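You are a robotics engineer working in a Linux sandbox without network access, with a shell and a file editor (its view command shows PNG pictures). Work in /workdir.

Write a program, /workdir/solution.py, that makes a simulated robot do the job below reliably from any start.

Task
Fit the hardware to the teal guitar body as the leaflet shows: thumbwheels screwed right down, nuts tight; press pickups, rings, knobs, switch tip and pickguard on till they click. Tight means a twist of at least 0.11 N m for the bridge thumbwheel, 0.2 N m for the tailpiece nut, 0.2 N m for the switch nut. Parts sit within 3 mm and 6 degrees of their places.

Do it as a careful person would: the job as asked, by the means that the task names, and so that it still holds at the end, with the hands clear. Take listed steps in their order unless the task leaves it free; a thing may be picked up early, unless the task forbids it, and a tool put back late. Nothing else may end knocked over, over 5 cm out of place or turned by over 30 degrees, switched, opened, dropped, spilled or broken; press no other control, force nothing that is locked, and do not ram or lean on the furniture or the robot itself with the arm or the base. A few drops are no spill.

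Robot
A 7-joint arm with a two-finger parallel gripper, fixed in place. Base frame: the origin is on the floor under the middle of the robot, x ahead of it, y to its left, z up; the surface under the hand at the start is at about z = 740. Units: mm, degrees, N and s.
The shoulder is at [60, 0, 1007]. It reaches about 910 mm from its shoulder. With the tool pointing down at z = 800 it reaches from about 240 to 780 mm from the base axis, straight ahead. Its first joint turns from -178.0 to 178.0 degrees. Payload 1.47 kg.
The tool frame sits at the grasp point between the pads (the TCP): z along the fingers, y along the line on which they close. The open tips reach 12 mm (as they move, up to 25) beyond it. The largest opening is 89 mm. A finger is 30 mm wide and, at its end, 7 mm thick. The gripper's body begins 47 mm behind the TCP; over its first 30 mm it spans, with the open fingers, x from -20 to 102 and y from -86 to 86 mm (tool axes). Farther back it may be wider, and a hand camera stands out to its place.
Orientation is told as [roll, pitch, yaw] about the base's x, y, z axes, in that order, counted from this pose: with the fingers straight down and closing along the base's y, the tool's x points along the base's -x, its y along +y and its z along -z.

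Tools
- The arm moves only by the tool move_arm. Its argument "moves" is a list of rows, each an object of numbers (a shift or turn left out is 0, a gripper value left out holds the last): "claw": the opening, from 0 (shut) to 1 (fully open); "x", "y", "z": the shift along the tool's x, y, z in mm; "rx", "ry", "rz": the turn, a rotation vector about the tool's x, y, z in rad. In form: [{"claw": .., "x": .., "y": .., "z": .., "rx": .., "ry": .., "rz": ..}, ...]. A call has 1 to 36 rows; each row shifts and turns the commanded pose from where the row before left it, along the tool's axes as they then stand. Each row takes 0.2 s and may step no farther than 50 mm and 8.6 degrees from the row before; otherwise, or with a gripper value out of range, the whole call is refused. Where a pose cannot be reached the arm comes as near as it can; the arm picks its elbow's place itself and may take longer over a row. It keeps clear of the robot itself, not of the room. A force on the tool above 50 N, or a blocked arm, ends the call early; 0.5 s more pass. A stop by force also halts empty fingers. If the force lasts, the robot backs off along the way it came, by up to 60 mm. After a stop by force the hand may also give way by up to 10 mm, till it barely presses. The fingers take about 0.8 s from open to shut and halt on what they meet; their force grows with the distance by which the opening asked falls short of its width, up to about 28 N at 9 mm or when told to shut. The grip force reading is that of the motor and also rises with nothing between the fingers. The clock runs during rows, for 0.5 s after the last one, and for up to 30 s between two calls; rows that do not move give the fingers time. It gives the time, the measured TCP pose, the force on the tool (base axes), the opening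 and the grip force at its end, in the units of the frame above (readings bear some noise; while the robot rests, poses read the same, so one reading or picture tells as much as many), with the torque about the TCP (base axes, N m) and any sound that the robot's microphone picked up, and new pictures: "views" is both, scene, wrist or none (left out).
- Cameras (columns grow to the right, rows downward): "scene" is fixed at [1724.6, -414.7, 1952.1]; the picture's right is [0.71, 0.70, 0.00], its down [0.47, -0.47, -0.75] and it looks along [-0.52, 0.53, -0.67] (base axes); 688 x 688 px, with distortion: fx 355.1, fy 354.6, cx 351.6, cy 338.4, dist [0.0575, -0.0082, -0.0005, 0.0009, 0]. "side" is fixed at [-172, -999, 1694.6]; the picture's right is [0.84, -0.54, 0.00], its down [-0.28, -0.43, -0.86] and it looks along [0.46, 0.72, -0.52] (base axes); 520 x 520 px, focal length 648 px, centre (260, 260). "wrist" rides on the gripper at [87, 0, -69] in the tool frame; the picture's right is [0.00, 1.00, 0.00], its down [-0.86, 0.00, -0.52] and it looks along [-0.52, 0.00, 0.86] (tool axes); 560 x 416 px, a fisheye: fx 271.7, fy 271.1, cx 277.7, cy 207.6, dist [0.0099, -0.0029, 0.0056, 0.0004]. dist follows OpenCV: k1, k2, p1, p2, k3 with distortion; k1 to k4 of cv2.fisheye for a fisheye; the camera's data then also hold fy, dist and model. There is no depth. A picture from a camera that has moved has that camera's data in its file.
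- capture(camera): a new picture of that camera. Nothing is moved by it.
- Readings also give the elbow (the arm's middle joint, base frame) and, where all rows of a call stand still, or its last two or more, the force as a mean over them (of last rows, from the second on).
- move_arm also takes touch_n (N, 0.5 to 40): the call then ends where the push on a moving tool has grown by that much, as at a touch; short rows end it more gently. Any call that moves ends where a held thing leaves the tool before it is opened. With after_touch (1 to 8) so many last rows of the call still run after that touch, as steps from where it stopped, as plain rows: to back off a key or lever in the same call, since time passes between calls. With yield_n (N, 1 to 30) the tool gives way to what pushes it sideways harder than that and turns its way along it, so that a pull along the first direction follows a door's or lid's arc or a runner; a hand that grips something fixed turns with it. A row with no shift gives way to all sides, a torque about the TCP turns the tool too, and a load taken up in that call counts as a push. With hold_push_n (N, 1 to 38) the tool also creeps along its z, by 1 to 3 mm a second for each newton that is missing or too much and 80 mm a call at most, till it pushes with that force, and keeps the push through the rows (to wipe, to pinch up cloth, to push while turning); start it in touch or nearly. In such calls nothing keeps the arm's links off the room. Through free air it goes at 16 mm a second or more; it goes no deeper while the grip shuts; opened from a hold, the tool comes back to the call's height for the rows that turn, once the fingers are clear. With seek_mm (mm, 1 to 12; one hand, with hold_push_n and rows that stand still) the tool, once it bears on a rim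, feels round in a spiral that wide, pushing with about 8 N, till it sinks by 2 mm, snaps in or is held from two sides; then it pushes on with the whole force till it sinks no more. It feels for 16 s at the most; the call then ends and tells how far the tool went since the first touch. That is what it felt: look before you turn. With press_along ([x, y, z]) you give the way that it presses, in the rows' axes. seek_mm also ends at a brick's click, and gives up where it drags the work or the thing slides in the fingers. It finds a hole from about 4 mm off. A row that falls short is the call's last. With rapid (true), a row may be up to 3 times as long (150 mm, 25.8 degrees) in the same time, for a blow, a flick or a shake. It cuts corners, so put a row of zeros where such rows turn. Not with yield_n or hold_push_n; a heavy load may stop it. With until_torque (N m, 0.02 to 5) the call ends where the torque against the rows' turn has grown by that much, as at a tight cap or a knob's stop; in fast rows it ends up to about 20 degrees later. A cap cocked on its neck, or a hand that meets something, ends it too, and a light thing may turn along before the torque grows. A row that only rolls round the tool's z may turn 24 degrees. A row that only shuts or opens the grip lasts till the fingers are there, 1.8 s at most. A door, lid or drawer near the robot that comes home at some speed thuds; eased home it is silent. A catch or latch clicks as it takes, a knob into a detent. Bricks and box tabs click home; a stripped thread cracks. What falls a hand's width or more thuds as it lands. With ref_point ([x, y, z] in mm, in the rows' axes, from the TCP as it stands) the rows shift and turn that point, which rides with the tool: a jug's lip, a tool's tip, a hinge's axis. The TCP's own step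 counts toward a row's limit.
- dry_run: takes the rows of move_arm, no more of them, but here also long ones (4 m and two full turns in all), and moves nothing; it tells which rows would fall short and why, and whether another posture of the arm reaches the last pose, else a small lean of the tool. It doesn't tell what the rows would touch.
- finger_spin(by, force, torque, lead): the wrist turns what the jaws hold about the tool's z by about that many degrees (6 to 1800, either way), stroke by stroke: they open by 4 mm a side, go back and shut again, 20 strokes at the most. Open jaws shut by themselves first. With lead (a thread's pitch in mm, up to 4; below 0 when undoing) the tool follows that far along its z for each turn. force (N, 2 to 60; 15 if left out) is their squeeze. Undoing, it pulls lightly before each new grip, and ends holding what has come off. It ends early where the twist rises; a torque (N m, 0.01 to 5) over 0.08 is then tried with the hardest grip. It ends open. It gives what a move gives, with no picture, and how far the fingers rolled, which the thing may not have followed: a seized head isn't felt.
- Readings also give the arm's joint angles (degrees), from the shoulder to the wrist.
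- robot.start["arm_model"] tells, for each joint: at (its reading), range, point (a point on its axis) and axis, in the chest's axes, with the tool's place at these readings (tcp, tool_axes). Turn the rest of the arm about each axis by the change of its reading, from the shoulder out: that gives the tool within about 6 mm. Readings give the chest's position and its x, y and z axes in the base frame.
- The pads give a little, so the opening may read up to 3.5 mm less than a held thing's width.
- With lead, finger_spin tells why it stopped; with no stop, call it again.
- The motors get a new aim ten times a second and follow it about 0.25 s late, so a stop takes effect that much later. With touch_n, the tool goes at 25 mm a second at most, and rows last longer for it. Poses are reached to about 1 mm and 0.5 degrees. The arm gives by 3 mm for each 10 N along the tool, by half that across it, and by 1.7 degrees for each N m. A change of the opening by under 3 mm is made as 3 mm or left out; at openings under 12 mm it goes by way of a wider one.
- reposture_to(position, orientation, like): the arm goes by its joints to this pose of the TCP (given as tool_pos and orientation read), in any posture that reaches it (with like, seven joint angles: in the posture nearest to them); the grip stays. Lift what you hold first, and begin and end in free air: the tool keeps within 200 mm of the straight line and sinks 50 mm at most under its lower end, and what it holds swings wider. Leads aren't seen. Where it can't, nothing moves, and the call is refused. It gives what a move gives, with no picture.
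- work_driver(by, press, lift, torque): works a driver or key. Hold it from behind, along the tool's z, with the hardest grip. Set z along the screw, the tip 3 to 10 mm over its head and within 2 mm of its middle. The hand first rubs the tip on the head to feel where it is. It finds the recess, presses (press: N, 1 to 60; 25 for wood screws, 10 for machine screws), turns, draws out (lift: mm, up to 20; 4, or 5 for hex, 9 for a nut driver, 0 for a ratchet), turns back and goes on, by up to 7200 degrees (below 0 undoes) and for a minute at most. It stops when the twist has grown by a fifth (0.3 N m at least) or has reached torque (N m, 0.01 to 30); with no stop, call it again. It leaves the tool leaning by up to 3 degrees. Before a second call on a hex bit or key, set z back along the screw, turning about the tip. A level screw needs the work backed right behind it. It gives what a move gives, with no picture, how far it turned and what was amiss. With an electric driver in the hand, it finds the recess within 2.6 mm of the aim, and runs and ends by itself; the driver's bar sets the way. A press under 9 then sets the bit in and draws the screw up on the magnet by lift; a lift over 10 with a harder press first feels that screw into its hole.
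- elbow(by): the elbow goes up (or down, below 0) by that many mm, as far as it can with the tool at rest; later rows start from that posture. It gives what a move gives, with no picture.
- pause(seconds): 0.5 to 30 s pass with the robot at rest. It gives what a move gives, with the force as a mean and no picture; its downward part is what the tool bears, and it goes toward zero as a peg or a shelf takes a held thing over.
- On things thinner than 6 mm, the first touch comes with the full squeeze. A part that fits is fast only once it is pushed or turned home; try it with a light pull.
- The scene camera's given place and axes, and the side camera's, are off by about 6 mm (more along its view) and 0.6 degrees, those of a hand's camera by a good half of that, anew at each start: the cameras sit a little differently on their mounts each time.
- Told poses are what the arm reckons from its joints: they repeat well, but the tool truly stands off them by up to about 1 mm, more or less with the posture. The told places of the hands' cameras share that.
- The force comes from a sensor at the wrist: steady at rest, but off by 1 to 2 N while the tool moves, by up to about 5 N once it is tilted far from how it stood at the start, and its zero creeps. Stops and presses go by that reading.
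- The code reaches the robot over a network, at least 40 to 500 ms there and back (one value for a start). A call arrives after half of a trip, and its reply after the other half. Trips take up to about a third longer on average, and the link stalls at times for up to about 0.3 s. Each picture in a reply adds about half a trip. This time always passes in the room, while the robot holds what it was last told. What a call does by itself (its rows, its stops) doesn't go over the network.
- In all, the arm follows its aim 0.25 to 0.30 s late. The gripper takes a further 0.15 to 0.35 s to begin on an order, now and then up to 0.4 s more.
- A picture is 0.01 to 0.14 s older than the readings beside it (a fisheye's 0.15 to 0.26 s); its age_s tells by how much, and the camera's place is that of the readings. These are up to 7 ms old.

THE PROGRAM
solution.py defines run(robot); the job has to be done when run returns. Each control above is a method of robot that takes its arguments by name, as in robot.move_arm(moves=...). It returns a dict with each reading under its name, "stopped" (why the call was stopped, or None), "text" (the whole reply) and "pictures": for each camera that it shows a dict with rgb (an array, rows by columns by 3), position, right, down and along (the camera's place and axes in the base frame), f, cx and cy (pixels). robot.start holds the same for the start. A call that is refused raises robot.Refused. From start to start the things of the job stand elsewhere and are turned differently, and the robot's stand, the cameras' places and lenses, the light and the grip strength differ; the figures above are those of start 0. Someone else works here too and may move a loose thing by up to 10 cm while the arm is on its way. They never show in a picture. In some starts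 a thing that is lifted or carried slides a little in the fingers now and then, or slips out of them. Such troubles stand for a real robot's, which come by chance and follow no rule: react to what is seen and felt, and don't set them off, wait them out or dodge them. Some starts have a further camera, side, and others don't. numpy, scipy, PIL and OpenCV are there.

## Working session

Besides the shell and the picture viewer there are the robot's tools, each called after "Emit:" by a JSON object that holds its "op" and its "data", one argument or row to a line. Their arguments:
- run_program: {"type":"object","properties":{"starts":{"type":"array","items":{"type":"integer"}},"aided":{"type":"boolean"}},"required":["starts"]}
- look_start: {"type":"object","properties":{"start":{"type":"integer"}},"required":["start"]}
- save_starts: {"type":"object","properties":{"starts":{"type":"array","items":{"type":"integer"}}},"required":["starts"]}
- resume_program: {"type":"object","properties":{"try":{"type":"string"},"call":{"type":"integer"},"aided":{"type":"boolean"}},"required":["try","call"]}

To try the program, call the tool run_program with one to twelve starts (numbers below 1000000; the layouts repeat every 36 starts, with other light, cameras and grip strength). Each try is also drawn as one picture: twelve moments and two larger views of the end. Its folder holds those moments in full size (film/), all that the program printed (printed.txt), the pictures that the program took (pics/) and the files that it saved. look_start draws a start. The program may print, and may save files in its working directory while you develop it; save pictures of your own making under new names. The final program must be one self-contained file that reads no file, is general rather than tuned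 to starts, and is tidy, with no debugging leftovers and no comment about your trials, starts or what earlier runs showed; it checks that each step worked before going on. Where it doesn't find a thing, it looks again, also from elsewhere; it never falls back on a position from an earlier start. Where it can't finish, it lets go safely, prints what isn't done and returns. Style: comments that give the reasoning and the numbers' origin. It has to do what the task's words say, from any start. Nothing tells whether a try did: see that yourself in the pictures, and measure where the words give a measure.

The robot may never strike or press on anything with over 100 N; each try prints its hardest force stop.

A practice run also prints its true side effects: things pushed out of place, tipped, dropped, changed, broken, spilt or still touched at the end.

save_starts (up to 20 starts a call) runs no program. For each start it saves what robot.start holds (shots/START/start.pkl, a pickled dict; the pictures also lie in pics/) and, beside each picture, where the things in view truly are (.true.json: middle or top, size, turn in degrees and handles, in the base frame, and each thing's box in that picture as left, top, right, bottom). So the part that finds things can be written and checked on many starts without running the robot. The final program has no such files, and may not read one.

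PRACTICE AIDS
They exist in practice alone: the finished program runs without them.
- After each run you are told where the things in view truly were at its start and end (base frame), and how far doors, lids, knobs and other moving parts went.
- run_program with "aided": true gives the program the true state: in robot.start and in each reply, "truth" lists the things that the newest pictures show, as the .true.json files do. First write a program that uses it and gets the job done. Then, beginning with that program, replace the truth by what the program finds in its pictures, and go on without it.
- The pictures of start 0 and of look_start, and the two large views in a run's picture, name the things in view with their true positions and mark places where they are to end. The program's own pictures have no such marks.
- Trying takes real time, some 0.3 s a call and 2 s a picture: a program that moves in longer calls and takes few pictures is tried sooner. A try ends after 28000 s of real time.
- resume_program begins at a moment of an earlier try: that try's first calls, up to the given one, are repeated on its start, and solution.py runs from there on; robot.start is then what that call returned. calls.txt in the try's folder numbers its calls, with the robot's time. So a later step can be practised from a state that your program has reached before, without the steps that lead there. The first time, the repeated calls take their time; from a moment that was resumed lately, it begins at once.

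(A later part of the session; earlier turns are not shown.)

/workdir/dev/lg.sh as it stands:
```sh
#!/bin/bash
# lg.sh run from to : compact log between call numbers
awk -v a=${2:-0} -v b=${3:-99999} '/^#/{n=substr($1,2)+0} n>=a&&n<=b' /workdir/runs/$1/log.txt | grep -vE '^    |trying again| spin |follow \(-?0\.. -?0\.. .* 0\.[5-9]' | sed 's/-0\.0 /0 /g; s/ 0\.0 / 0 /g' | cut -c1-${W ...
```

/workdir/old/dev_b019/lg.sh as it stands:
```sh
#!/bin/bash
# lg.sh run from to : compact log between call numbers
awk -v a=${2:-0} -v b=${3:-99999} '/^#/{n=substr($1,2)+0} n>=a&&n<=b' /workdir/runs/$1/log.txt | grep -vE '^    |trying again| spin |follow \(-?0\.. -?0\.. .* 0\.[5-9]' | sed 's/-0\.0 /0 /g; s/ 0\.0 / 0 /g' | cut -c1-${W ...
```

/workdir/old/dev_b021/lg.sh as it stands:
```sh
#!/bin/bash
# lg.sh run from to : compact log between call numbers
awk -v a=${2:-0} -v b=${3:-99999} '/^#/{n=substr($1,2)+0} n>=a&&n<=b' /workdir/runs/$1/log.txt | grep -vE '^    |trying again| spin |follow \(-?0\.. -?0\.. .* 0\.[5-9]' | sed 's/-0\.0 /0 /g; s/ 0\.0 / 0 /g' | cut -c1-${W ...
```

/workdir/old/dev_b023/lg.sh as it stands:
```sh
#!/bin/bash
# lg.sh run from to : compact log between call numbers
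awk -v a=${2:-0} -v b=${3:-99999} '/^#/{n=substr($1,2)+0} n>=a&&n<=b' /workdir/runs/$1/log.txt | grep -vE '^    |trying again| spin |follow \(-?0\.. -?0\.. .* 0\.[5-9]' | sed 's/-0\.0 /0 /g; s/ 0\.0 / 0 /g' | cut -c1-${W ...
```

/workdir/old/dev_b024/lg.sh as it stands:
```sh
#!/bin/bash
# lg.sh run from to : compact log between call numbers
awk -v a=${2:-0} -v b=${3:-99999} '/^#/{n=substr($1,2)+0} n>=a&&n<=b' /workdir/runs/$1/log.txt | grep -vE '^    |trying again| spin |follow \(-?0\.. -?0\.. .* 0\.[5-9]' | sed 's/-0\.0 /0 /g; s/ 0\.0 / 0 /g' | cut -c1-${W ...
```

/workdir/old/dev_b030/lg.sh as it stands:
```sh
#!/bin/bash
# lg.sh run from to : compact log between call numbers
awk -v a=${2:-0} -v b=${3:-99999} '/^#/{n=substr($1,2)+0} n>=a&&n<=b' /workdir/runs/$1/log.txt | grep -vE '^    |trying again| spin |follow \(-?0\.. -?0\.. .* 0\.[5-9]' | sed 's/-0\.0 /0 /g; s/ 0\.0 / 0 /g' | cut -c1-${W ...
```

```bash
cd /workdir; cat dev/p9_job.py
```

```text
from p8_scene import *


# ---------------------------------------------------------------- Taking and turning parts

def next_lies(part):
    """The lies that get a part upright or one step nearer to that, the best first.

    Each is a list of the part's directions that may point up, with their costs.
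    """
    up = part.T[:3, :3].T @ Z
    tilt, side = angle(up, Z), unit(up * (1, 1, 0)) if abs(up[2]) < 0.995 else Y
    if tilt <= 45:
        return [[(Z, 0)]]
    # A part that is let go within 12 degrees of upright settles by itself.
    upright = [(Z, 0), (turn(np.cross(Z, side), 12) @ Z, 1.5)]
    # One move turns a part by 120 degrees at most, so one that is upside down goes on its side first.
    if part.kind in ROUND:
        return [upright, [(turn(Z, a) @ side, 0) for a in (ANY if tilt > 160 else (0,))]]
    if not part.kind.endswith("pickup"):
        # A slim one can also be set on one end, past the plumb, and falls the rest of the way.
        upright += [(turn(Y, a) @ Z, abs(a) / 10) for a in (-70, -55, -35, 35, 55, 70)]
    on_end, on_side = [(X, 0), (-X, 0)], [(Y, 0), (-Y, 0)]
    return [upright] + [on_end] * (part.kind in ("bridge", "tailpiece")) + [on_side] * (part.kind not in STILTS)


class Hand:
    """Gets hold of parts however they lie."""

    def __init__(self, arm, scene):
        self.arm, self.scene = arm, scene
        self.kind = self.grasp = None   # of the part that is held
        self.H = None                   # its pose in the tool frame
        self.source = None              # the tool's pose when it took the part

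    def plan(self, part, targets, leans, least_bite):
        """The best grasp that suits both the part as it lies and one of the targets, and that target; or None.

        The targets are (pose, extra cost). No grasp costs less than its slant and 0.4, which ends the search early.
        """
        P, reaches, best, most = part.T, self.arm.reaches, None, 30.0
        here, there = self.scene.obstacles(middle(part), part), self.scene.obstacles(targets[0][0][:3, 3], part)
        options = [(min(g.slant(P, D) + extra for D, extra in targets), g) for g in grasps(part.kind, P, leans)]
        for least, g in sorted(options, key=lambda option: option[0]):
            if least + 0.4 >= most:
                break
            # The fingers open by 8 mm more than the part's width, or by 4 where room is short.
            wide, narrow = g.room(P, here, 8), g.room(P, here, 4)
            room, play = (wide, 8) if g.best(wide, 8)[1] > min(g.best(narrow, 4)[1] - 0.5, 5) else (narrow, 4)
            grasp, bite, cost = g.best(room, play)
            if bite < least_bite or least + cost >= most or not reaches(P @ grasp.G @ pose(-8 * Z)):
                continue
            for D, extra in targets:
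                if g.slant(P, D) + extra + cost < most:
                    grasp, bite, both = g.best(np.minimum(room, g.room(D, there, 4)), play)
                    total = g.slant(P, D) + extra + both
                    if bite >= least_bite and total < most and reaches(D @ grasp.G) and reaches(P @ grasp.G):
                        best, most = (grasp, D), total - 0.02
        if best:  # dev
            note("plan", part.kind, most, best[0].bite, best[0].play, P @ best[0].G, best[1] @ best[0].G)
        return best

    def pick(self, part, planned):
        """Takes a part and lifts it; a look, the way down, the width and a light pull each have to be right."""
        arm, kind, T = self.arm, part.kind, part.T @ planned.G
        width, play = planned.width, planned.play
        arm.grip(width + play)
        arm.travel(T @ pose(-25 * Z))
        # Someone may have moved it meanwhile. The fingers hide some of it, so half its former match will do.
        still = fit([arm.look()], SHAPES[kind], part.T, (4, 3, 2, 2), (1, 1, 0.5, 2, 2, 2))
        note("still", inv(part.T) @ still.T, still.quality)
        if still.quality < 0.45 * part.quality:
            raise Trouble(f"the {kind} is no longer where it was")
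        arm.settle(T @ pose(-25 * Z))
        short = arm.feel(T)
        on_floor = not hand_fits(shifted(T, -2 * Z), width, play, self.scene.obstacles(middle(part), part))
        if planned.bite < 4.5 and short < 1.5 and on_floor:
            # A shallow hold on a floor needs the last millimetre: the tips go down till they touch.
            arm.feel(shifted(T, -2 * Z), step=1, force=2)
            arm.shift(0.3 * Z)
        grasp = Grasp(inv(part.T) @ arm.T, width, planned.faces, play=play)
        note("down", short, grasp.bite, arm.force)
        if short > 2 and grasp.bite < min(0.6 * planned.bite, 4):
            raise arm.bumped(f"the fingers don't get round the {kind}")
        arm.grip(0)
        note("gripped", arm.width)
        if not -3.5 < arm.width - width < 2.5:   # the pads give by up to 3.5 mm
            arm.grip(width + play)
            raise Trouble(f"the fingers didn't close on the {kind}'s sides")
        self.scene.drop(part)
        self.kind, self.grasp, self.source, arm.held = kind, grasp, arm.T, arm.width
        # The pads draw the part into their middle.
        H = inv(grasp.G)
        self.take_up(shifted(H, -apply(H, grasp.faces.mean((0, 1)))[1] * Y))
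        if arm.feel(shifted(arm.T, 25 * Z), step=10, force=8) > 10:   # far more than a part weighs
            self.release(play)
            raise Stuck(f"the {kind} is stuck")
        arm.clicked = False

    def take_up(self, H):
        self.H, self.arm.load = H, apply(H, SHAPES[self.kind].points)

    def measure(self, pic):
        """Fits the held part in a picture. It can slide and turn only in the plane of the pads."""
        shape, T, axes = SHAPES[self.kind], pic.tool @ self.H, pic.tool[:3, :3]
        found = fit([pic], shape, T, (4, 3, 2, 2), (1, 0.4, 0.4, 0.3, 0.5, 0.7), axes)
        tries = [fit([pic], shape, shifted(T, axes @ shift), (8, 6, 4, 3, 2, 2), (4, 0.4, 4, 0.3, 8, 0.7), axes)
                 for shift in ((0, 0, 0), (0, 0, 4), (4, 0, 0), (-4, 0, 0))]
        slid = max(tries, key=lambda f: f.quality)
        note("hand", self.kind, inv(T) @ found.T, found.quality, inv(T) @ slid.T, slid.quality, "TRUTH", T)
        # One picture tells depth poorly, so a slide is believed only if it matches much better.
        found = slid if slid.quality > 1.3 * found.quality + 0.05 else found
        if found.quality < 0.2:
            raise Trouble(f"the {self.kind} isn't seen where the fingers took it")
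        self.take_up(inv(pic.tool) @ found.T)

    def release(self, play):
        self.arm.forget_load()
        self.arm.grip(self.grasp.width + play)

    def set_down(self, T, play):
        """Lowers the held part, with the tool going to T, till it touches, and lets go."""
        arm = self.arm
        arm.travel(shifted(T, 15 * Z))
        arm.feel(shifted(T, -4 * Z), step=2, force=2)
        self.scene.loose.insert(0, Part(self.kind, arm.T @ self.H))
        self.release(play)
        arm.withdraw()

    def clear(self):
        """After trouble: puts back what is held, and draws the open fingers away. Returns whether it put one back."""
        arm, put_back = self.arm, False
        if arm.held:
            try:
                self.set_down(self.source, self.grasp.play)
                put_back = True
            except Trouble as trouble:
                print(trouble)
                self.scene.stale = True
        if arm.held:
            self.release(8)
        if arm.lowest(arm.T) < CRUISE - 15:
            arm.withdraw()
        return put_back

    def regrasp(self, part):
        """Stands a part that leans, lies or can't be held well upright on the bare bench, or gets it nearer to that.

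        Returns whether there was a way to take it. A shallow bite is tried only where there is no deeper one.
        """
        shape, spot, choices = SHAPES[part.kind], self.scene.clearing(), next_lies(part)
        up, in_the_open = part.T[:3, :3].T @ Z, np.linalg.norm(middle(part) - spot) < 70
        for least_bite, choice in itertools.product((2.8, 1.8, 0.8), choices):
            # Merely moving a part that lies on its side in the open is the last resort.
            if least_bite > 1 and in_the_open and up[2] < 0.7 and any(top @ up > 0.97 for top, _ in choice):
                continue
            turns = [(turn(Z, yaw) @ align(top, Z), extra) for top, extra in choice for yaw in ANY]
            # A thin part may be let go 4 mm up, which leaves room for the fingertips.
            targets = [(pose(spot - (R @ shape.middle) * (1, 1, 0) + (fall - (shape.points @ R[2]).min()) * Z, R),
                        extra + fall / 2) for R, extra in turns for fall in ((0, 4) if part.kind in STILTS else (0,))]
            plan = self.plan(part, targets, range(-180, 180, 5), least_bite)
            if plan:
                self.pick(part, plan[0])
                self.set_down(plan[1] @ inv(self.H), 10)
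                if choice is choices[0]:
                    T = self.scene.loose[0].T
                    self.scene.loose[0] = part._replace(T=stood_up(T, shape.points[(shape.points @ T[2, :3]).argmin()]))
                return True
        return False

    def lane(self, part, least_gain):
        """The best way to slide a part with the shut fingers to where it has more room, by least_gain mm; or None.

        Returns the tool's pose at the start, the way to go, and whether the fingers drag the part by its top.
        """
        centre, corners, chart = middle(part), apply(part.T, SHAPES[part.kind].points), self.scene.heights(part)
        level, top = corners[:, 2].min() + 3, corners[:, 2].max()
        room = np.minimum(ndimage.distance_transform_edt(chart < level) * CELL, 55)   # 55 mm is all that the hand needs
        points = np.dstack([GRID, chart])[chart > level]
        points = points[np.abs(points[:, :2] - centre[:2]).max(1) < 420]
        summit = corners[corners[:, 2] > top - 1.5].mean(0) - centre
        # A drag takes a part with a level top along; one that lies or leans may only roll or rock.
        doubt = 0 if abs(part.T[2, 2]) > 0.97 else 6
        best, most = None, read(room, centre) + least_gain
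        for yaw, side, sense in itertools.product(range(0, 360, 15), (0, -3, 3, -6, 6), (1, -1)):
            # The camera trails or leads, whichever the wrist allows. The fingers are 30 mm wide: for a push they
            # come down 4 mm behind the part, for a drag on its top or 9 mm ahead of that.
            R = tool_axes(yaw)
            way = sense * R[:, 0]
            reach = (corners - centre) @ way
            for drag, offset, cost in ((False, (reach.min() - 19) * way, 2), (True, summit, doubt),
                                       (True, summit + 9 * way, doubt + 1)):
                start = pose(np.r_[(centre + offset + side * R[:, 1])[:2], (top if drag else level) + finger_reach(0)], R)
                for length in (0, *range(14, 100 if drag else 300, 14)):
                    T, there = shifted(start, length * way), centre + (length - 4 * (not drag)) * way
                    # It may step down from a tray or the plate, but not off the body or into a cavity.
                    if (not 330 < there[0] < 780 or length and not level - 13 < read(chart, there + reach.max() * way) < level
                            or not hand_fits(T, 0, 0, points[np.abs(points[:, :2] - T[:2, 3]).max(1) < 160])):
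                        break
                    gain = read(room, there) - length / 20 - abs(side) / 3 - cost
                    if length and gain > most and self.arm.reaches(T) and self.arm.reaches(start):
                        best, most = (start, length * way, drag), gain
        note("slide", part.kind, most - read(room, centre), *(best or ()))
        return best

    def slide(self, part, least_gain):
        """Slides a part that is hemmed in to where it has more room. Returns whether there was a lane for that."""
        arm, lane = self.arm, self.lane(part, least_gain)
        if lane is None:
            return False
        start, way, drag = lane
        arm.grip(0)
        arm.travel(shifted(start, 25 * Z))
        if arm.feel(shifted(start, -3 * drag * Z), step=2, force=2) > 2 + 4 * drag:
            raise arm.bumped(f"the fingers don't get at the {part.kind}")
        if drag:
            arm.shift(-1.2 * Z)   # some 4 N, by the arm's give
        arm.feel(shifted(arm.T, way), step=4, force=6)
        moved = (arm.T[:3, 3] - start[:3, 3]) * (1, 1, 0)
        back = 0 * Z if drag else -3.5 * unit(moved)
        self.scene.drop(part)
        self.scene.loose.insert(0, part._replace(T=shifted(part.T, moved + back)))
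        arm.move(shifted(arm.T, back), shifted(arm.T, back + 25 * Z), step=10)
        return True

    def make_room(self, part):
        """For a part that can't be taken: slides it into the open, or moves a neighbour away, or at least shifts it."""
        scene, core = self.scene, apply(part.T, SHAPES[part.kind].core)
        if self.slide(part, 6):
            return
        for other in scene.loose[1:]:
            if other.kind not in STILTS and cdist(core, apply(other.T, SHAPES[other.kind].core)).min() < 25:
                scene.drop(other)
                found = scene.close_look(other)
                if found:
                    scene.loose.append(found)
                    if self.regrasp(found):
                        return
                scene.stale |= not found
        if not self.slide(part, -15):
            self.arm.bumps = []   # they bar more than was in the way
            scene.distrust(part.kind)
            raise Trouble(f"the {part.kind} can't be taken as it lies")

    def fetch(self, seat):
        """Takes the part for a seat, held so that it can go on; returns the pose on the body to bring it to."""
        shape, thin = SHAPES[seat.kind], seat.kind in STILTS
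        for attempt in range(6):
            part = self.scene.locate(seat.kind)
            B, upright = self.scene.B, stood_up(part.T, shape.middle)
            # A fit tells heights to about 2 mm, so a lesser slope is taken for none.
            level = np.abs(apply(upright, shape.points) - apply(part.T, shape.points))[:, 2].max() < 2.2
            if level:
                part = self.scene.loose[0] = part._replace(T=upright)
            if level or thin and part.T[2, 2] > 0.85:
                # A thin part may be let go a little above its place, once it is on its posts.
                falls = range(0, 9 if seat.how == "lay" else 5, 2) if thin else (0,)
                z = seat.z if seat.how == "press" else seat.on
                targets = [(B @ seat_pose(seat, z + fall, yaw), fall / 4) for yaw in seat.yaws for fall in falls]
                # The plates lie so far out that the hand has to lean. Other parts are held straight, and are
                # first moved into the open if the bite would be shallow.
                leans, least_bite = (range(-55, 56, 5), 0.8) if thin else ((0,), 1.5 if attempt else 2.8)
                plan = self.plan(part, targets, leans, least_bite)
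                if plan:
                    self.pick(part, plan[0])
                    return inv(B) @ plan[1]
            if not self.regrasp(part):
                self.make_room(part)
        raise Trouble(f"the {seat.kind} doesn't come to stand upright")


# ---------------------------------------------------------------- Fitting parts

class Job:
    """Brings each part to its seat, fastens it, and checks it."""

    attempts = 15   # for each part

    def __init__(self, robot):
        self.arm = Arm(robot)
        self.scene = Scene(self.arm)
        self.hand = Hand(self.arm, self.scene)
        self.brought = False   # whether the part that is being worked on may be on its seat by now

    def height(self):
        """Height of the held part's underside over the body."""
        return (inv(self.scene.B) @ self.arm.T @ self.hand.H)[2, 3]

    def put_on(self, seat, D):
        """Lowers the held part onto its post or into its cavity, to the pose D on the body."""
        arm, scene, hand = self.arm, self.scene, self.hand
        goal = max(D[2, 3], seat.on)
        caught = goal + min(2.5, (seat.entry - goal) / 2)   # a part that stops above this has caught on something

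        def tool_at(z):
            return scene.B @ shifted(D, (z - D[2, 3]) * Z) @ inv(hand.H)

        planned = tool_at(seat.entry + 10)
        arm.travel(planned)
        for _ in range(3):
            # The part and the body are measured in one picture, so the errors of camera and arm cancel.
            pic = arm.look()
            hand.measure(pic)
            if not scene.follow_body([pic], [(SHAPES[seat.kind], pic.tool @ hand.H)]):
                scene.find_body()
                arm.travel(tool_at(seat.entry + 10))
                continue
            if not arm.reaches(tool_at(goal)) or angle(tool_at(goal)[:3, 2], planned[:3, 2]) > 25:
                break   # it has turned too far in the fingers
            arm.move(tool_at(seat.entry + 10), tool_at(seat.entry + 4), step=5)
            arm.settle(tool_at(seat.entry + 4))
            arm.feel(tool_at(goal - (2 if D[2, 3] <= seat.on else 0)), step=2)
            note("touch", inv(scene.B) @ arm.T @ hand.H, arm.force)
            if self.height() > caught and not arm.clicked:
                down = arm.T[:3, :3].T @ -Z
                arm.call("move_arm", moves=[{}] * 3, hold_push_n=6, seek_mm=3, press_along=down.tolist())
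                note("seek", inv(scene.B) @ arm.T @ hand.H, arm.force)
            if self.height() < caught or arm.clicked:
                return
            arm.shift((seat.entry + 10 - self.height()) * Z, step=5)
        raise Trouble(f"the {seat.kind} doesn't go on")

    def straddle(self, seat, width):
        """Lowers the open fingers round a part on its thread, in line with the tailpiece so that one can feel its hump."""
        arm, tips = self.arm, SCREWS[seat.kind][1]
        T = self.scene.B @ pose((*seat.at, tips + finger_reach(width)), tool_axes(90 if arm.q[6] > 0 else -90))
        if gap(T, arm.T)[0] > 20:
            arm.grip(width + 8)
            arm.travel(shifted(T, 25 * Z))
        else:
            arm.move(pose(T[:3, 3] + 6 * Z, arm.T[:3, :3]), shifted(T, 6 * Z))
        if arm.feel(shifted(T, 6 * Z), step=2) < 2:
            arm.settle(shifted(T, 6 * Z))
        if arm.feel(T, step=1, force=2) > 4:
            raise Trouble(f"the fingers don't get round the {seat.kind}")
        note("straddle", arm.T[:3, 3] - T[:3, 3], arm.told[2, 3])

    def screw(self, seat):
        """Spins the part down its thread and on to a twist well over the one asked for.

        Returns whether it took the whole thread's turns, at 270 degrees a millimetre or more, to get there.
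        """
        arm, needed, width = self.arm, SCREWS[seat.kind][0], HOLDS[seat.kind][0][1]
        if arm.held:
            self.hand.release(8)
        # The longest thread takes some 2300 degrees and the pads slip at about 0.27 N m, so fingers that have rolled
        # far more are slipping, and the margin of twist is then made smaller.
        rolled = 0.0
        while rolled < 5000:
            self.straddle(seat, width)
            margin = float(np.interp(rolled, (2800, 4200), (0.07, 0.01)))
            # The part travels down between the pads; a token lead has the robot tell why it stopped.
            reply = arm.call("finger_spin", by=1800, force=15, torque=needed + margin, lead=0.1)
            rolled += max(abs(reply["fingers rolled"]), 100)
            # The fingers end some 10 mm wider than what they held; a bare post would resist, too.
            if arm.width < width + 4:
                arm.grip(width + 8)
                raise Trouble(f"the {seat.kind} isn't between the fingers")
            if "torque asked for" in str(reply["stopped"]):
                arm.withdraw()
                return rolled > 270 * (seat.on - seat.z)
        raise self.turn_down(seat, "doesn't get tight")

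    def turn_down(self, seat, why):
        """Gives up a part on its seat, so that it is taken off again; a two-faced one is then tried the other way up."""
        T = self.scene.B @ seat_pose(seat, seat.z)
        self.scene.loose.insert(0, Part(seat.kind, turned_over(seat.kind, T) if seat.kind in TWO_FACED else T))
        self.brought = False
        return Trouble(f"the {seat.kind} {why}")

    def push(self, most):
        """Presses straight down, harder step by step, till a click or till the force is `most`; then unloads.

        The arm gives by about 0.5 mm a newton and bends outward as it does, so each step also takes back the side force.
        """
        arm, start, rest, given = self.arm, self.arm.T, self.arm.force, np.zeros(3)
        for _ in range(40):
            load = arm.force - rest
            if arm.clicked or load[2] > most or given[2] < -35:
                break
            step = np.r_[np.clip(0.15 * load[:2], -0.6, 0.6), -np.clip((most + 0.7 - load[2]) / 2.2, 0.4, 2)]
            given += step
            if arm.call("move_arm", moves=[row(step @ arm.T[:3, :3]), {}, {}])["stopped"]:
                given[:] = 0   # after a stop the robot has unloaded by itself
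                break
        note("push", arm.T[:3, 3] - start[:3, 3], arm.force - rest, arm.clicked)
        back = (arm.T[2, 3] - start[2, 3]) * Z - given
        arm.call("move_arm", moves=[row(back @ arm.T[:3, :3] / 4)] * 4 + [{}] * 2)

    def push_top(self, seat, z, most):
        """Presses with the fingertips on a part whose underside is at the height z.

        A ring clicks only if it is pressed on both sides, so there the fingers straddle the pickup, 1 mm off it.
        """
        arm, top, width = self.arm, SHAPES[seat.kind].points[:, 2].max(), 40 * (seat.kind == "ring")
        T = self.scene.B @ pose((*seat.at, z + top + finger_reach(width)), tool_axes(180))
        arm.travel(shifted(T, 15 * Z))
        arm.grip(width)
        arm.settle(shifted(T, 15 * Z))
        arm.feel(shifted(T, -4 * Z), step=2, force=2)
        self.push(most)
        if width:
            arm.grip(width + 6)   # under load they close on the pickup, and would pull it out
        arm.withdraw()

    def press(self, seat):
        """Presses the part till it clicks: the clips take up to 45 N, and the robot stops at 50.

        A small part is first pressed in the grip, which keeps it straight.
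        """
        arm = self.arm
        if seat.kind in ROUND:
            self.push(44)
        self.hand.release(4)
        arm.withdraw()
        # If a ring's last sound was a pop, that may have been the pickup inside it.
        inside = [s for s in STEPS if seat.kind == "ring" and s.at == seat.at and s.kind != "ring"]
        for target in [seat, seat] + inside:
            if not arm.clicked:
                self.push_top(target, target.on, 47)
        if not arm.clicked:
            raise self.turn_down(seat, "doesn't click")
        return True

    def lay(self, seat):
        """Lets the part down on its posts; one that has stuck on them gets a light push. Only a look can tell the result."""
        if self.arm.held:
            self.hand.release(4)
            self.arm.withdraw()
        else:
            self.push_top(seat, seat.z + 4, 8)
        return False

    def inspect(self, seat):
        """The part that is seen at a seat, or None, and how far it is above home (infinitely if it is over 3 mm askew)."""
        scene, shape = self.scene, SHAPES[seat.kind]
        centre = (*seat.at, seat.z + shape.middle[2])
        pics = self.arm.orbit(apply(scene.B, centre))
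        if not scene.follow_body(pics, [(shape, scene.B @ seat_pose(seat, seat.z))]):
            scene.find_body()
            pics = self.arm.orbit(apply(scene.B, centre))
        fits = [fit(pics, shape, scene.B @ seat_pose(seat, z), (4, 3, 2, 2), (3, 3, 3, 5, 5, 5), others=scene.assembly())
                for z in np.unique(np.r_[np.arange(seat.z, seat.entry + 1, 3), seat.on, seat.entry])]
        part = max((judge(pics, seat.kind, found) for found in fits), key=lambda p: p.merit)
        off = inv(scene.B @ seat_pose(seat, seat.z)) @ part.T
        note("inspect", seat.kind, off, part.quality, part.hue)
        if part.quality < 0.38 or part.hue < 0.3:   # a bare post matches to 0.3 at most
            return None, np.inf
        # A round part is too small for its tilt to be told; of a long one the worse end counts.
        length = 0 if seat.kind in ROUND else shape.points[:, 0].max()
        centred = np.hypot(*off[:2, 3]) + abs(off[1, 0]) * length < 3
        return part, off[2, 3] + abs(off[2, 0]) * length if centred else np.inf

    def fit_part(self, seat):
        """Works on a seat till its part is felt, heard or seen to be home."""
        scene, fasten = self.scene, {"screw": self.screw, "press": self.press, "lay": self.lay}[seat.how]
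        self.brought = self.arm.clicked = fastened = False
        for attempt in range(self.attempts):
            try:
                if self.hand.clear():
                    self.brought = False
                part, above = self.inspect(seat) if self.brought else (None, np.inf)
                if above < 2 and (fastened or seat.how == "press" and self.arm.clicked):
                    break
                # What is on its thread is screwed on, and what has stuck on its posts is pushed, twice at the most.
                # Anything else is taken afresh.
                highest = {"screw": seat.on + 2, "lay": seat.entry - 3 if attempt % 3 else 0, "press": -np.inf}[seat.how]
                if seat.z + above >= highest:
                    if part:
                        scene.loose.insert(0, part)
                    scene.stale |= self.brought and not part
                    self.brought = False
                    D = self.hand.fetch(seat)
                    self.brought = True
                    self.put_on(seat, D)
                if fasten(seat):
                    break
                fastened = True
            except Lost:
                raise
            except Trouble as trouble:
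                print(f"{trouble}; trying again")
                note("TROUBLE", trouble)
                # A part that has slipped onto its seat may have clicked in there: what then resists a pull is fast.
                self.brought |= isinstance(trouble, Stuck)
                fastened = isinstance(trouble, Stuck) and seat.how == "press"
                scene.stale |= isinstance(trouble, Slip) or attempt >= 2
                if attempt % 4 == 3 and not self.brought:
                    scene.distrust(seat.kind)
        else:
            raise Trouble(f"the {seat.kind} doesn't get home")
        scene.tick_off(seat)

    def assemble(self):
        self.scene.find_body()
        for seat in STEPS:
            note("=====", seat.kind, self)
            self.fit_part(seat)

    def park(self):
        """Leaves the hand empty, open and well away from the work."""
        self.hand.clear()
        self.arm.travel(pose((400, 0, 1000), tool_axes(180)))
        self.arm.grip(WIDEST)


def run(robot):
    job = Job(robot)
    for stage in (job.assemble, job.park):
        try:
            stage()
        except Trouble as trouble:
            print(f"Stopped: {trouble}.")
    left = [seat.kind for seat in STEPS[len(job.scene.fitted):]]
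    print("Not fitted: " + ", ".join(left) + "." if left else "All the hardware is fitted.")
```

```bash
cd /workdir; cat dev/p5_arm.py; sed -n '/^#30[3-9]/p;/^#31[0-2]/p' runs/030_start1034/all.txt
```

```text
from p4_parts import *

# ---------------------------------------------------------------- The arm

DOWN = np.diag([-1.0, 1.0, -1.0])   # the tool's axes at orientation (0, 0, 0)
WIDEST = 89.0
# Corners of the gripper's body, the camera and the wrist, in the tool frame.
HAND = np.r_[rect(122, 172, -47, (41, 0)), rect(170, 172, -80, (40, 0)), rect(110, 110, -260)]
CRUISE = 835.0   # above this the hand moves freely: the fitted switch tip and the rim of the box end at 822


class Trouble(Exception):
    """A step that did not work."""


class Lost(Trouble):
    """A thing is not found, though it was looked for from several places."""


class Slip(Trouble):
    """The held part has left the fingers."""


class Stuck(Trouble):
    """A part doesn't come up under a light pull."""


class Refusal(Trouble):
    """The robot has refused a call."""


def tool_axes(yaw, tilt=0.0):
    """Fingers down, turned by yaw; a tilt above 0 raises the camera's side."""
    return turn(Z, yaw) @ DOWN @ turn(Y, tilt)


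def rows_between(start, end, step):
    """Rows of move_arm for a straight line, each of at most `step` mm and 8 degrees."""
    spin, shift = rotvec(start[:3, :3].T @ end[:3, :3]), (end[:3, 3] - start[:3, 3]) @ start[:3, :3]
    count = int(max(1, np.ceil(np.linalg.norm(shift) / step), np.ceil(np.degrees(np.linalg.norm(spin)) / 8)))
    return [row(np.r_[shift @ cv2.Rodrigues(spin * k / count)[0], spin] / count) for k in range(count)]


def row(step):
    return dict(zip(("x", "y", "z", "rx", "ry", "rz"), map(float, step)))


class Arm:
    """Moves to poses in the base frame, and keeps track of what the hand holds, hears and meets."""

    def __init__(self, robot):
        self.robot, self.last, self.eye = robot, robot.start, Eye()
        model, chest = robot.start["arm_model"], np.array(robot.start["chest position"])
        self.points, self.axes = np.array(model["point"]) + chest, unit(np.array(model["axis"], float))
        self.rest, self.limits = np.array(model["at"]), np.array(model["range"])
        self.rest_pose = pose(model["tcp"] + chest, Rotation.from_matrix(np.array(model["tool_axes"]).T).as_matrix())
        self.offsets = []              # the readings' bias: from the tool's pose as read to its pose by the pictures
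        self.held = 0.0                # width of the held part
        self.load = np.zeros((0, 3))   # its edges, in the tool frame
        self.tall = np.zeros((0, 3))   # points on things that reach above the cruising height
        self.bumps = []                # (shape, pose) of the fingertips where they met something unforeseen
        self.clicked = False           # whether a clip has snapped in, and not popped out again

    @property
    def told(self):
        R = Rotation.from_euler("xyz", self.last["orientation"], degrees=True).as_matrix()
        return pose(self.last["tool_pos"], R @ DOWN)

    @property
    def T(self):
        """The tool's pose, in the same frame as the pictures."""
        return nudged(self.told, np.mean(self.offsets, 0)) if self.offsets else self.told

    @property
    def q(self):
        return np.array(self.last["joint angles"])

    @property
    def width(self):
        return self.last["grip_width"]

    @property
    def force(self):
        return np.array(self.last.get("mean force", self.last["force"]))

    def forward(self, q):
        """The tool's pose at joint angles, and a point and the axis of each joint."""
        R, t, points, axes = np.eye(3), np.zeros(3), [], []
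        for point, axis, change in zip(self.points, self.axes, q - self.rest):
            points.append(R @ point + t)
            axes.append(R @ axis)
            step = turn(axis, change)
            t, R = t + R @ (point - step @ point), R @ step
        return pose(t, R) @ self.rest_pose, np.array(points), np.array(axes)

    def posture(self, T, seed=None):
        """Elbow-up joint angles for a tool pose, or None. The wrist's roll is left for the caller to check."""
        wrist = T[:3, 3] - 247 * T[:3, 2] - self.points[1]   # the wrist lies 247 mm behind the TCP
        if np.linalg.norm(wrist) > 790:
            return None
        if seed is None:
            q = np.array([np.degrees(np.arctan2(wrist[1], wrist[0])), 20, 0, 90, 0, 70, 0.0])
            now = self.forward(q)[0]
            now = align(now[:3, 2], T[:3, 2]) @ now[:3, :3]
            q[6] = np.degrees(np.arctan2(T[:3, 0] @ now[:, 1], T[:3, 0] @ now[:, 0]))
        else:
            q = seed.copy()
        # Damped least squares, with a radian counting as 300 mm; sparing the third joint keeps the elbow up.
        use = np.array([1, 1, 0.3, 1, 1, 1, 1])
        for _ in range(40):
            now, points, axes = self.forward(q)
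            error = np.r_[T[:3, 3] - now[:3, 3], 300 * cv2.Rodrigues(T[:3, :3] @ now[:3, :3].T)[0][:, 0]]
            if np.linalg.norm(error) < 0.2:
                if seed is None:
                    q[6] = (q[6] + 180) % 360 - 180
                return q if np.all(((q > self.limits[:, 0] + 3) & (q < self.limits[:, 1] - 3))[:6]) else None
            J = np.r_[np.cross(axes, now[:3, 3] - points).T, 300 * axes.T] * use
            step = np.degrees(use * (J.T @ np.linalg.solve(J @ J.T + 100 * np.eye(6), error)))
            q = q + step * min(1, 15 / np.abs(step).max())
            q[3] = max(q[3], 12)
        return None

    def reaches(self, T):
        """Whether the arm gets to a tool pose, and back from it, well inside its joints' ranges."""
        q = None
        for near in (T, T @ pose(-25 * Z), shifted(T, 30 * Z)):
            q = self.posture(near, q)
            if q is None or abs(q[6]) > 165 or abs(q[4]) > 120 or not 15 < q[3] < 168:
                return False
        return True

    def call(self, name, **arguments):
        """Any call that moves. It listens for the clips, and raises Slip if the held part is gone."""
        try:
            self.last = getattr(self.robot, name)(**arguments)
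        except self.robot.Refused as why:
            raise Refusal(f"{name} was refused: {why}") from why
        for line in self.last["text"].splitlines():
            for sound in re.findall("snap|click|pop", line) if line.startswith("heard") else ():
                self.clicked = sound != "pop"
        if self.held and (self.width < self.held / 2 or "left the tool" in str(self.last["stopped"])):
            self.forget_load()
            raise Slip("the part slipped out of the fingers")
        return self.last

    def forget_load(self):
        self.held, self.load = 0.0, np.zeros((0, 3))

    def bumped(self, why):
        """Notes where empty fingers have met something, so that the next try goes another way."""
        if not self.held:
            self.bumps.append((fingertips(round(self.width)), self.T))
        return Trouble(why)

    def look(self):
        return Picture(self.robot.capture(camera="wrist")["pictures"]["wrist"], self.width, self.eye)

    def grip(self, width):
        self.call("move_arm", moves=[{"claw": float(np.clip(width / WIDEST, 0, 1))}, {}, {}, {}])

    def move(self, *targets, step=40.0, still=2, **options):
        """Straight lines through the targets, then still rows for the arm to catch up. Returns why it was stopped."""
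        rows = [r for start, end in zip((self.T, *targets), targets) for r in rows_between(start, end, step)] + [{}] * still
        for first in range(0, len(rows), 36):
            if self.call("move_arm", moves=rows[first:first + 36], **options)["stopped"]:
                break
        return self.last["stopped"]

    def shift(self, by, **options):
        return self.move(shifted(self.T, by), **options)

    def withdraw(self):
        """Draws the fingers back along their length, by as much as they can reach round a part."""
        self.move(self.T @ pose(-25 * Z), step=10)

    def settle(self, T):
        """Corrects the last millimetre: the readings are steadier than the moves."""
        for _ in range(3):
            if np.all(np.less(gap(T, self.T), (0.25, 0.3))):
                break
            self.move(T)

    def feel(self, T, step=5.0, force=3.0):
        """Goes to T unless something is in the way, and returns the distance that is left.

        The force wanders by 1 to 2 N on the move, so a stop counts only if it comes again at the same place.
        """
        for attempt in range(5):
            before = self.T
            if not self.move(T, step=step, touch_n=force) or (attempt and gap(before, self.T)[0] < 0.8):
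                break
        return gap(T, self.T)[0]

    def lowest(self, T):
        """Height of the lowest corner of the hand and of what it holds."""
        tips = rect(30, self.width + 14, finger_reach(self.width))
        return apply(T, np.r_[tips, HAND, self.load])[:, 2].min()

    def raised(self, T, floor):
        """A reachable pose over T with all of the hand above the floor; far out it lies nearer to the base."""
        rise = floor - self.lowest(T)
        if rise <= 0:
            return T
        inward = -unit((T[:3, 3] - self.points[0]) * (1, 1, 0))
        for back in range(0, 161, 20):
            high = shifted(T, rise * Z + back * inward)
            if self.posture(high) is not None:
                return high
        raise Trouble("a pose is out of reach")

    def clear(self, T):
        """Whether the hand keeps off the tall things in any roll: the camera sweeps 135 mm, the fingers 60."""
        x, y, z = apply(inv(T), self.tall).T
        return not np.any((z < 30) & (np.hypot(x, y) < np.where(z < -35, 135, 60)))

    def reposture(self, T, q):
        """Goes to T in the posture nearest to q; returns whether the robot found a way."""
        told = nudged(T, -np.mean(self.offsets, 0)) if self.offsets else T
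        angles = Rotation.from_matrix(told[:3, :3] @ DOWN).as_euler("xyz", degrees=True)
        try:
            self.call("reposture_to", position=told[:3, 3].tolist(), orientation=angles.tolist(),
                      like=np.clip(q, *self.limits.T).tolist())
        except Refusal:
            return False
        return True

    def swing(self, T, direct=False):
        """Goes over T by the joints, rising first by as much as that path sags. Returns whether it got there."""
        floor = CRUISE
        for _ in range(4):
            start, end = self.raised(self.T, floor), self.raised(T, floor)
            first, last = self.posture(start, self.q), self.posture(end)
            if last is None:
                raise Trouble("a pose is out of reach")
            path = [self.forward(q)[0] for q in np.linspace(self.q if first is None else first, last, 12)]
            sag = CRUISE - min(map(self.lowest, path))
            if sag < 4:
                break
            floor += sag + 2
        if not direct and gap(start, end)[0] > 100 and not all(map(self.clear, path)):
            return False
        if gap(start, self.T)[0] > 4:
            self.move(start, still=0)
        if self.reposture(end, last):
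            return True
        # The robot refuses a way that bulges by over 200 mm, so a wide one is gone in three legs.
        return (all(self.reposture(self.forward(q)[0], q) for q in np.linspace(self.q, last, 4)[1:3])
                and self.reposture(end, last))

    def azimuth(self, point):
        return np.degrees(np.arctan2(point[1], point[0] - self.points[0, 0]))

    def travel(self, T):
        """Up, across by the joints (if need be by way of a pose nearer to the base), and down to T by feel."""
        if not self.swing(T):
            azimuth = self.azimuth((self.T[:3, 3] + T[:3, 3]) / 2)
            self.swing(pose(self.points[0] + turn(Z, azimuth) @ (420, 0, -70), tool_axes(azimuth + 180)), True)
            if not self.swing(T, True):
                raise Trouble("the arm finds no way to a pose")
        if self.lowest(T) <= CRUISE - 15:
            self.move(self.raised(T, CRUISE - 5), still=1)
            if self.feel(T, force=4) > 3 and self.last["stopped"]:
                raise self.bumped("the hand met something on its way down")
        elif gap(T, self.T)[0] > 3:
            self.move(T)

    def orbit(self, point, back=95.0, rolls=(-120, 0, 120)):
        """Pictures of a point from all round, with the TCP `back` mm from it.

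        Only the wrist rolls, which carries the camera in a circle and adds no error of the other joints.
        The hand leans where it can't reach otherwise, or would sweep through something tall.
        """
        rolls = sorted(rolls, reverse=bool(self.q[6] > 0))
        for lean in range(0, 61, 8):
            R = tool_axes(self.azimuth(point) + 180, lean)
            T = pose(point - back * R[:, 2], R)
            T = T @ pose(-max(0, CRUISE - 10 - self.lowest(T)) / -R[2, 2] * Z)
            q = self.posture(T)
            if q is not None and q[3] > 30 and self.clear(T):
                break
        self.travel(T @ pose(R=turn(Z, rolls[0])))
        pics, readings = [], []
        for change in np.diff(rolls, prepend=rolls[0]):
            count = int(abs(change) // 23) + 1   # a row that only rolls may turn 24 degrees
            self.call("move_arm", moves=[{"rz": float(np.radians(change) / count)}] * count + [{}] * 2)
            pics.append(self.look())
            readings.append(self.told)
        if not self.offsets:
            # Round a full circle the readings' bias cancels, which leaves the camera's told place on the tool.
            steps = [nudge_between(MOUNT, inv(told) @ pic.place) for told, pic in zip(readings, pics)]
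            self.eye.told = nudged(MOUNT, np.mean(steps, 0))
        self.offsets += [nudge_between(told, pic.tool) for told, pic in zip(readings, pics)]
        return pics
#304 t827 move_arm n=3  p=[509.6 480.8 797.2] o=[0.1 -12.7 -97.8] F=[-0.1 -0.5 -0.9] w=32.8 
#305 t828 move_arm n=3  p=[509.7 480.6 796.1] o=[0.1 -12.7 -97.8] F=[0.0 -0.4 -0.8] w=32.8 
#306 t830 move_arm n=3  p=[510.4 480.0 795.9] o=[0.3 -12.2 -97.8] F=[-0.2 -0.3 -0.8] w=32.8 
#307 t832 move_arm n=7 touch_n=3.0 p=[508.6 474.7 772.5] o=[0.1 -12.7 -97.8] F=[0.0 -0.5 -0.8] w=32.8 
#308 t833 move_arm n=4  p=[509.2 474.7 772.6] o=[-0.1 -12.5 -98.0] F=[-0.1 -0.2 -0.7] w=24.8 
#309 t835 move_arm n=5 touch_n=8 p=[509.2 474.7 797.3] o=[-0.1 -12.6 -98.0] F=[-0.1 -0.5 -1.2] w=24.8 
#310 t837 move_arm n=2  p=[508.7 475.2 866.7] o=[-0.1 -12.5 -97.9] F=[-0.2 -0.4 -0.9] w=0.0 stopped in row 2: the held thing left the tool; the commande
#311 t839 reposture_to n=0  p=[469.6 -266.7 960.5] o=[0.1 -0.1 -92.9] F=[-0.4 -0.2 -0.8] w=0.0 
#312 t841 move_arm n=3  p=[469.5 -266.7 960.4] o=[0.1 -0.2 -92.9] F=[-0.3 -0.1 -0.8] w=0.0 
```

```bash
cd /workdir; W=200 dev/lg.sh 030_start1007 440 740
```

```text
#443 t937 hand tailpiece nut (0.0 0 -0.1 0 0 -0.0) 0.62 (-0.1 0.1 -0.1 3.5 0 -0.0) 0.64 TRUTH [0.6 0 0.6] 0
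#446 t942 touch (-40.4 123.3 17.2 -0.2 -0.4 -0.1) [-0.1 0.2 2.0]
#454 t954 straddle [-0.3 -0.3 2.0] 828.00
#455 t1022 finger_spin p=[622.7 149.4 828.2] F=[0.2 -0.2 -1.1] w=37.7 fingers rolled: 1160.0 | strokes: 7
#462 t1034 straddle [0.0 -0.3 1.9] 827.90
#463 t1098 finger_spin p=[623.4 149.0 828.7] F=[0.4 -0.1 -0.8] w=36.6 fingers rolled: 980.0 | strokes: 6
#470 t1110 straddle [0.3 -0.7 1.6] 827.60
#471 t1126 finger_spin p=[622.6 149.8 828.5] F=[0.3 0 -1.0] w=37.7 fingers rolled: 54.0 | strokes: 2 | stopped: the twist at the wrist rose to the torque asked for
#472 t1128 ===== tailpiece nut real 2259 cpu 284 MB 298
#481 t1138 close tailpiece nut (635.0 478.0 739.7 2.7 0.4 -154.4) 0.71 0.51 known 0.71 0.49
#481 t1138 plan tailpiece nut 2.63 2.89 8 (635.8 485.5 776.3 180.0 -10.0 82.4) (404.9 -144.9 776.7 180.0 -10.0 135.0)
#487 t1150 still (0.0 -0.5 0.2 -0.8 -0.8 -0.0) 0.71
#493 t1160 down 0.55 4.11 [0.2 -0.1 -0.9]
#494 t1162 gripped 24.40
#512 t1191 close tailpiece nut (411.3 -151.1 740.2 1.4 -5.9 3.7) 0.75 0.70 known 0.75 0.70
#512 t1191   MISMATCH [410, -151, 746] tilt 0 (array([ 411., -151.,  747.]), 6)
#512 t1191 plan tailpiece nut 0.55 10.50 8 (410.6 -151.3 767.7 180.0 0 93.8) (704.2 148.9 828.5 -180.0 0.1 0.2)
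#518 t1204 still (-0.4 0.2 0 -0.3 -0.3 -0.0) 0.70
#522 t1211 down 0.79 10.34 [0.6 0.3 -0.9]
#523 t1213 gripped 24.80
#529 t1222 hand tailpiece nut (0 0.3 -0.2 0.1 0 0.0) 0.65 (0 0.7 0 3.5 0 -0.0) 0.68 TRUTH [0.2 -0.2 -0.3] 0
#535 t1232 touch (40.7 123.0 16.2 0.1 0.1 -90.2) [-0.5 -0.3 0.9]
#543 t1246 straddle [-0.2 -0.3 2.5] 828.30
#544 t1310 finger_spin p=[705.0 149.6 828.6] F=[0.4 0.4 -0.6] w=37.7 fingers rolled: 970.0 | strokes: 6
#551 t1321 straddle [0.7 -0.5 2.2] 828.00
#552 t1385 finger_spin p=[704.7 150.0 829.0] F=[0.7 0.1 -0.6] w=37.7 fingers rolled: 970.0 | strokes: 6
#559 t1396 straddle [0 0.1 2.0] 827.80
#560 t1432 finger_spin p=[704.2 150.0 828.7] F=[0.9 0.1 -0.7] w=37.7 fingers rolled: 214.0 | strokes: 4 | stopped: the twist at the wrist rose to the torque asked for
#561 t1434 ===== bridge pickup real 3004 cpu 288 MB 298
#569 t1443 close bridge pickup (809.3 114.7 783.9 5.3 -0.1 92.0) 0.31 0.41 known 0.28 0.50
#569 t1443   MISMATCH [471, -309, 753] tilt 0 None
#576 t1452 close bridge pickup (775.7 139.4 823.1 91.9 -1.2 92.9) 0.31 0.32 known 0.31 0.32
#576 t1452   MISMATCH [471, -309, 753] tilt 0 None
#618 t1505 survey 
#618 t1505 truth bridge pickup [471, -309, 753] tilt 0
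#628 t1551 close bridge pickup (859.2 -138.2 743.9 12.6 0 92.3) 0.39 0.49 known 0.39 0.49
#628 t1551   MISMATCH [471, -309, 753] tilt 0 None
#671 t1604 survey 
#671 t1604 truth bridge pickup [471, -309, 753] tilt 0
#713 t1689 survey 
#713 t1689 truth bridge pickup [471, -309, 753] tilt 0
#722 t1733 close bridge pickup (863.5 -149.5 761.5 14.1 2.2 -94.0) 0.33 0.45 known 0.33 0.44
#722 t1733   MISMATCH [471, -309, 753] tilt 0 None
#732 t1747 close bridge pickup (864.3 -141.7 740.7 4.2 -3.0 92.4) 0.41 0.47 known 0.41 0.47
#732 t1747   MISMATCH [471, -309, 753] tilt 0 None
Stopped: no loose bridge pickup is found.
Not fitted: bridge pickup, middle pickup, neck pickup, ring, ring, control plate, switch nut, knob, knob, knob, switch tip, pickguard.
#736 t1755 ===== end real 3476 cpu 442 MB 298
```

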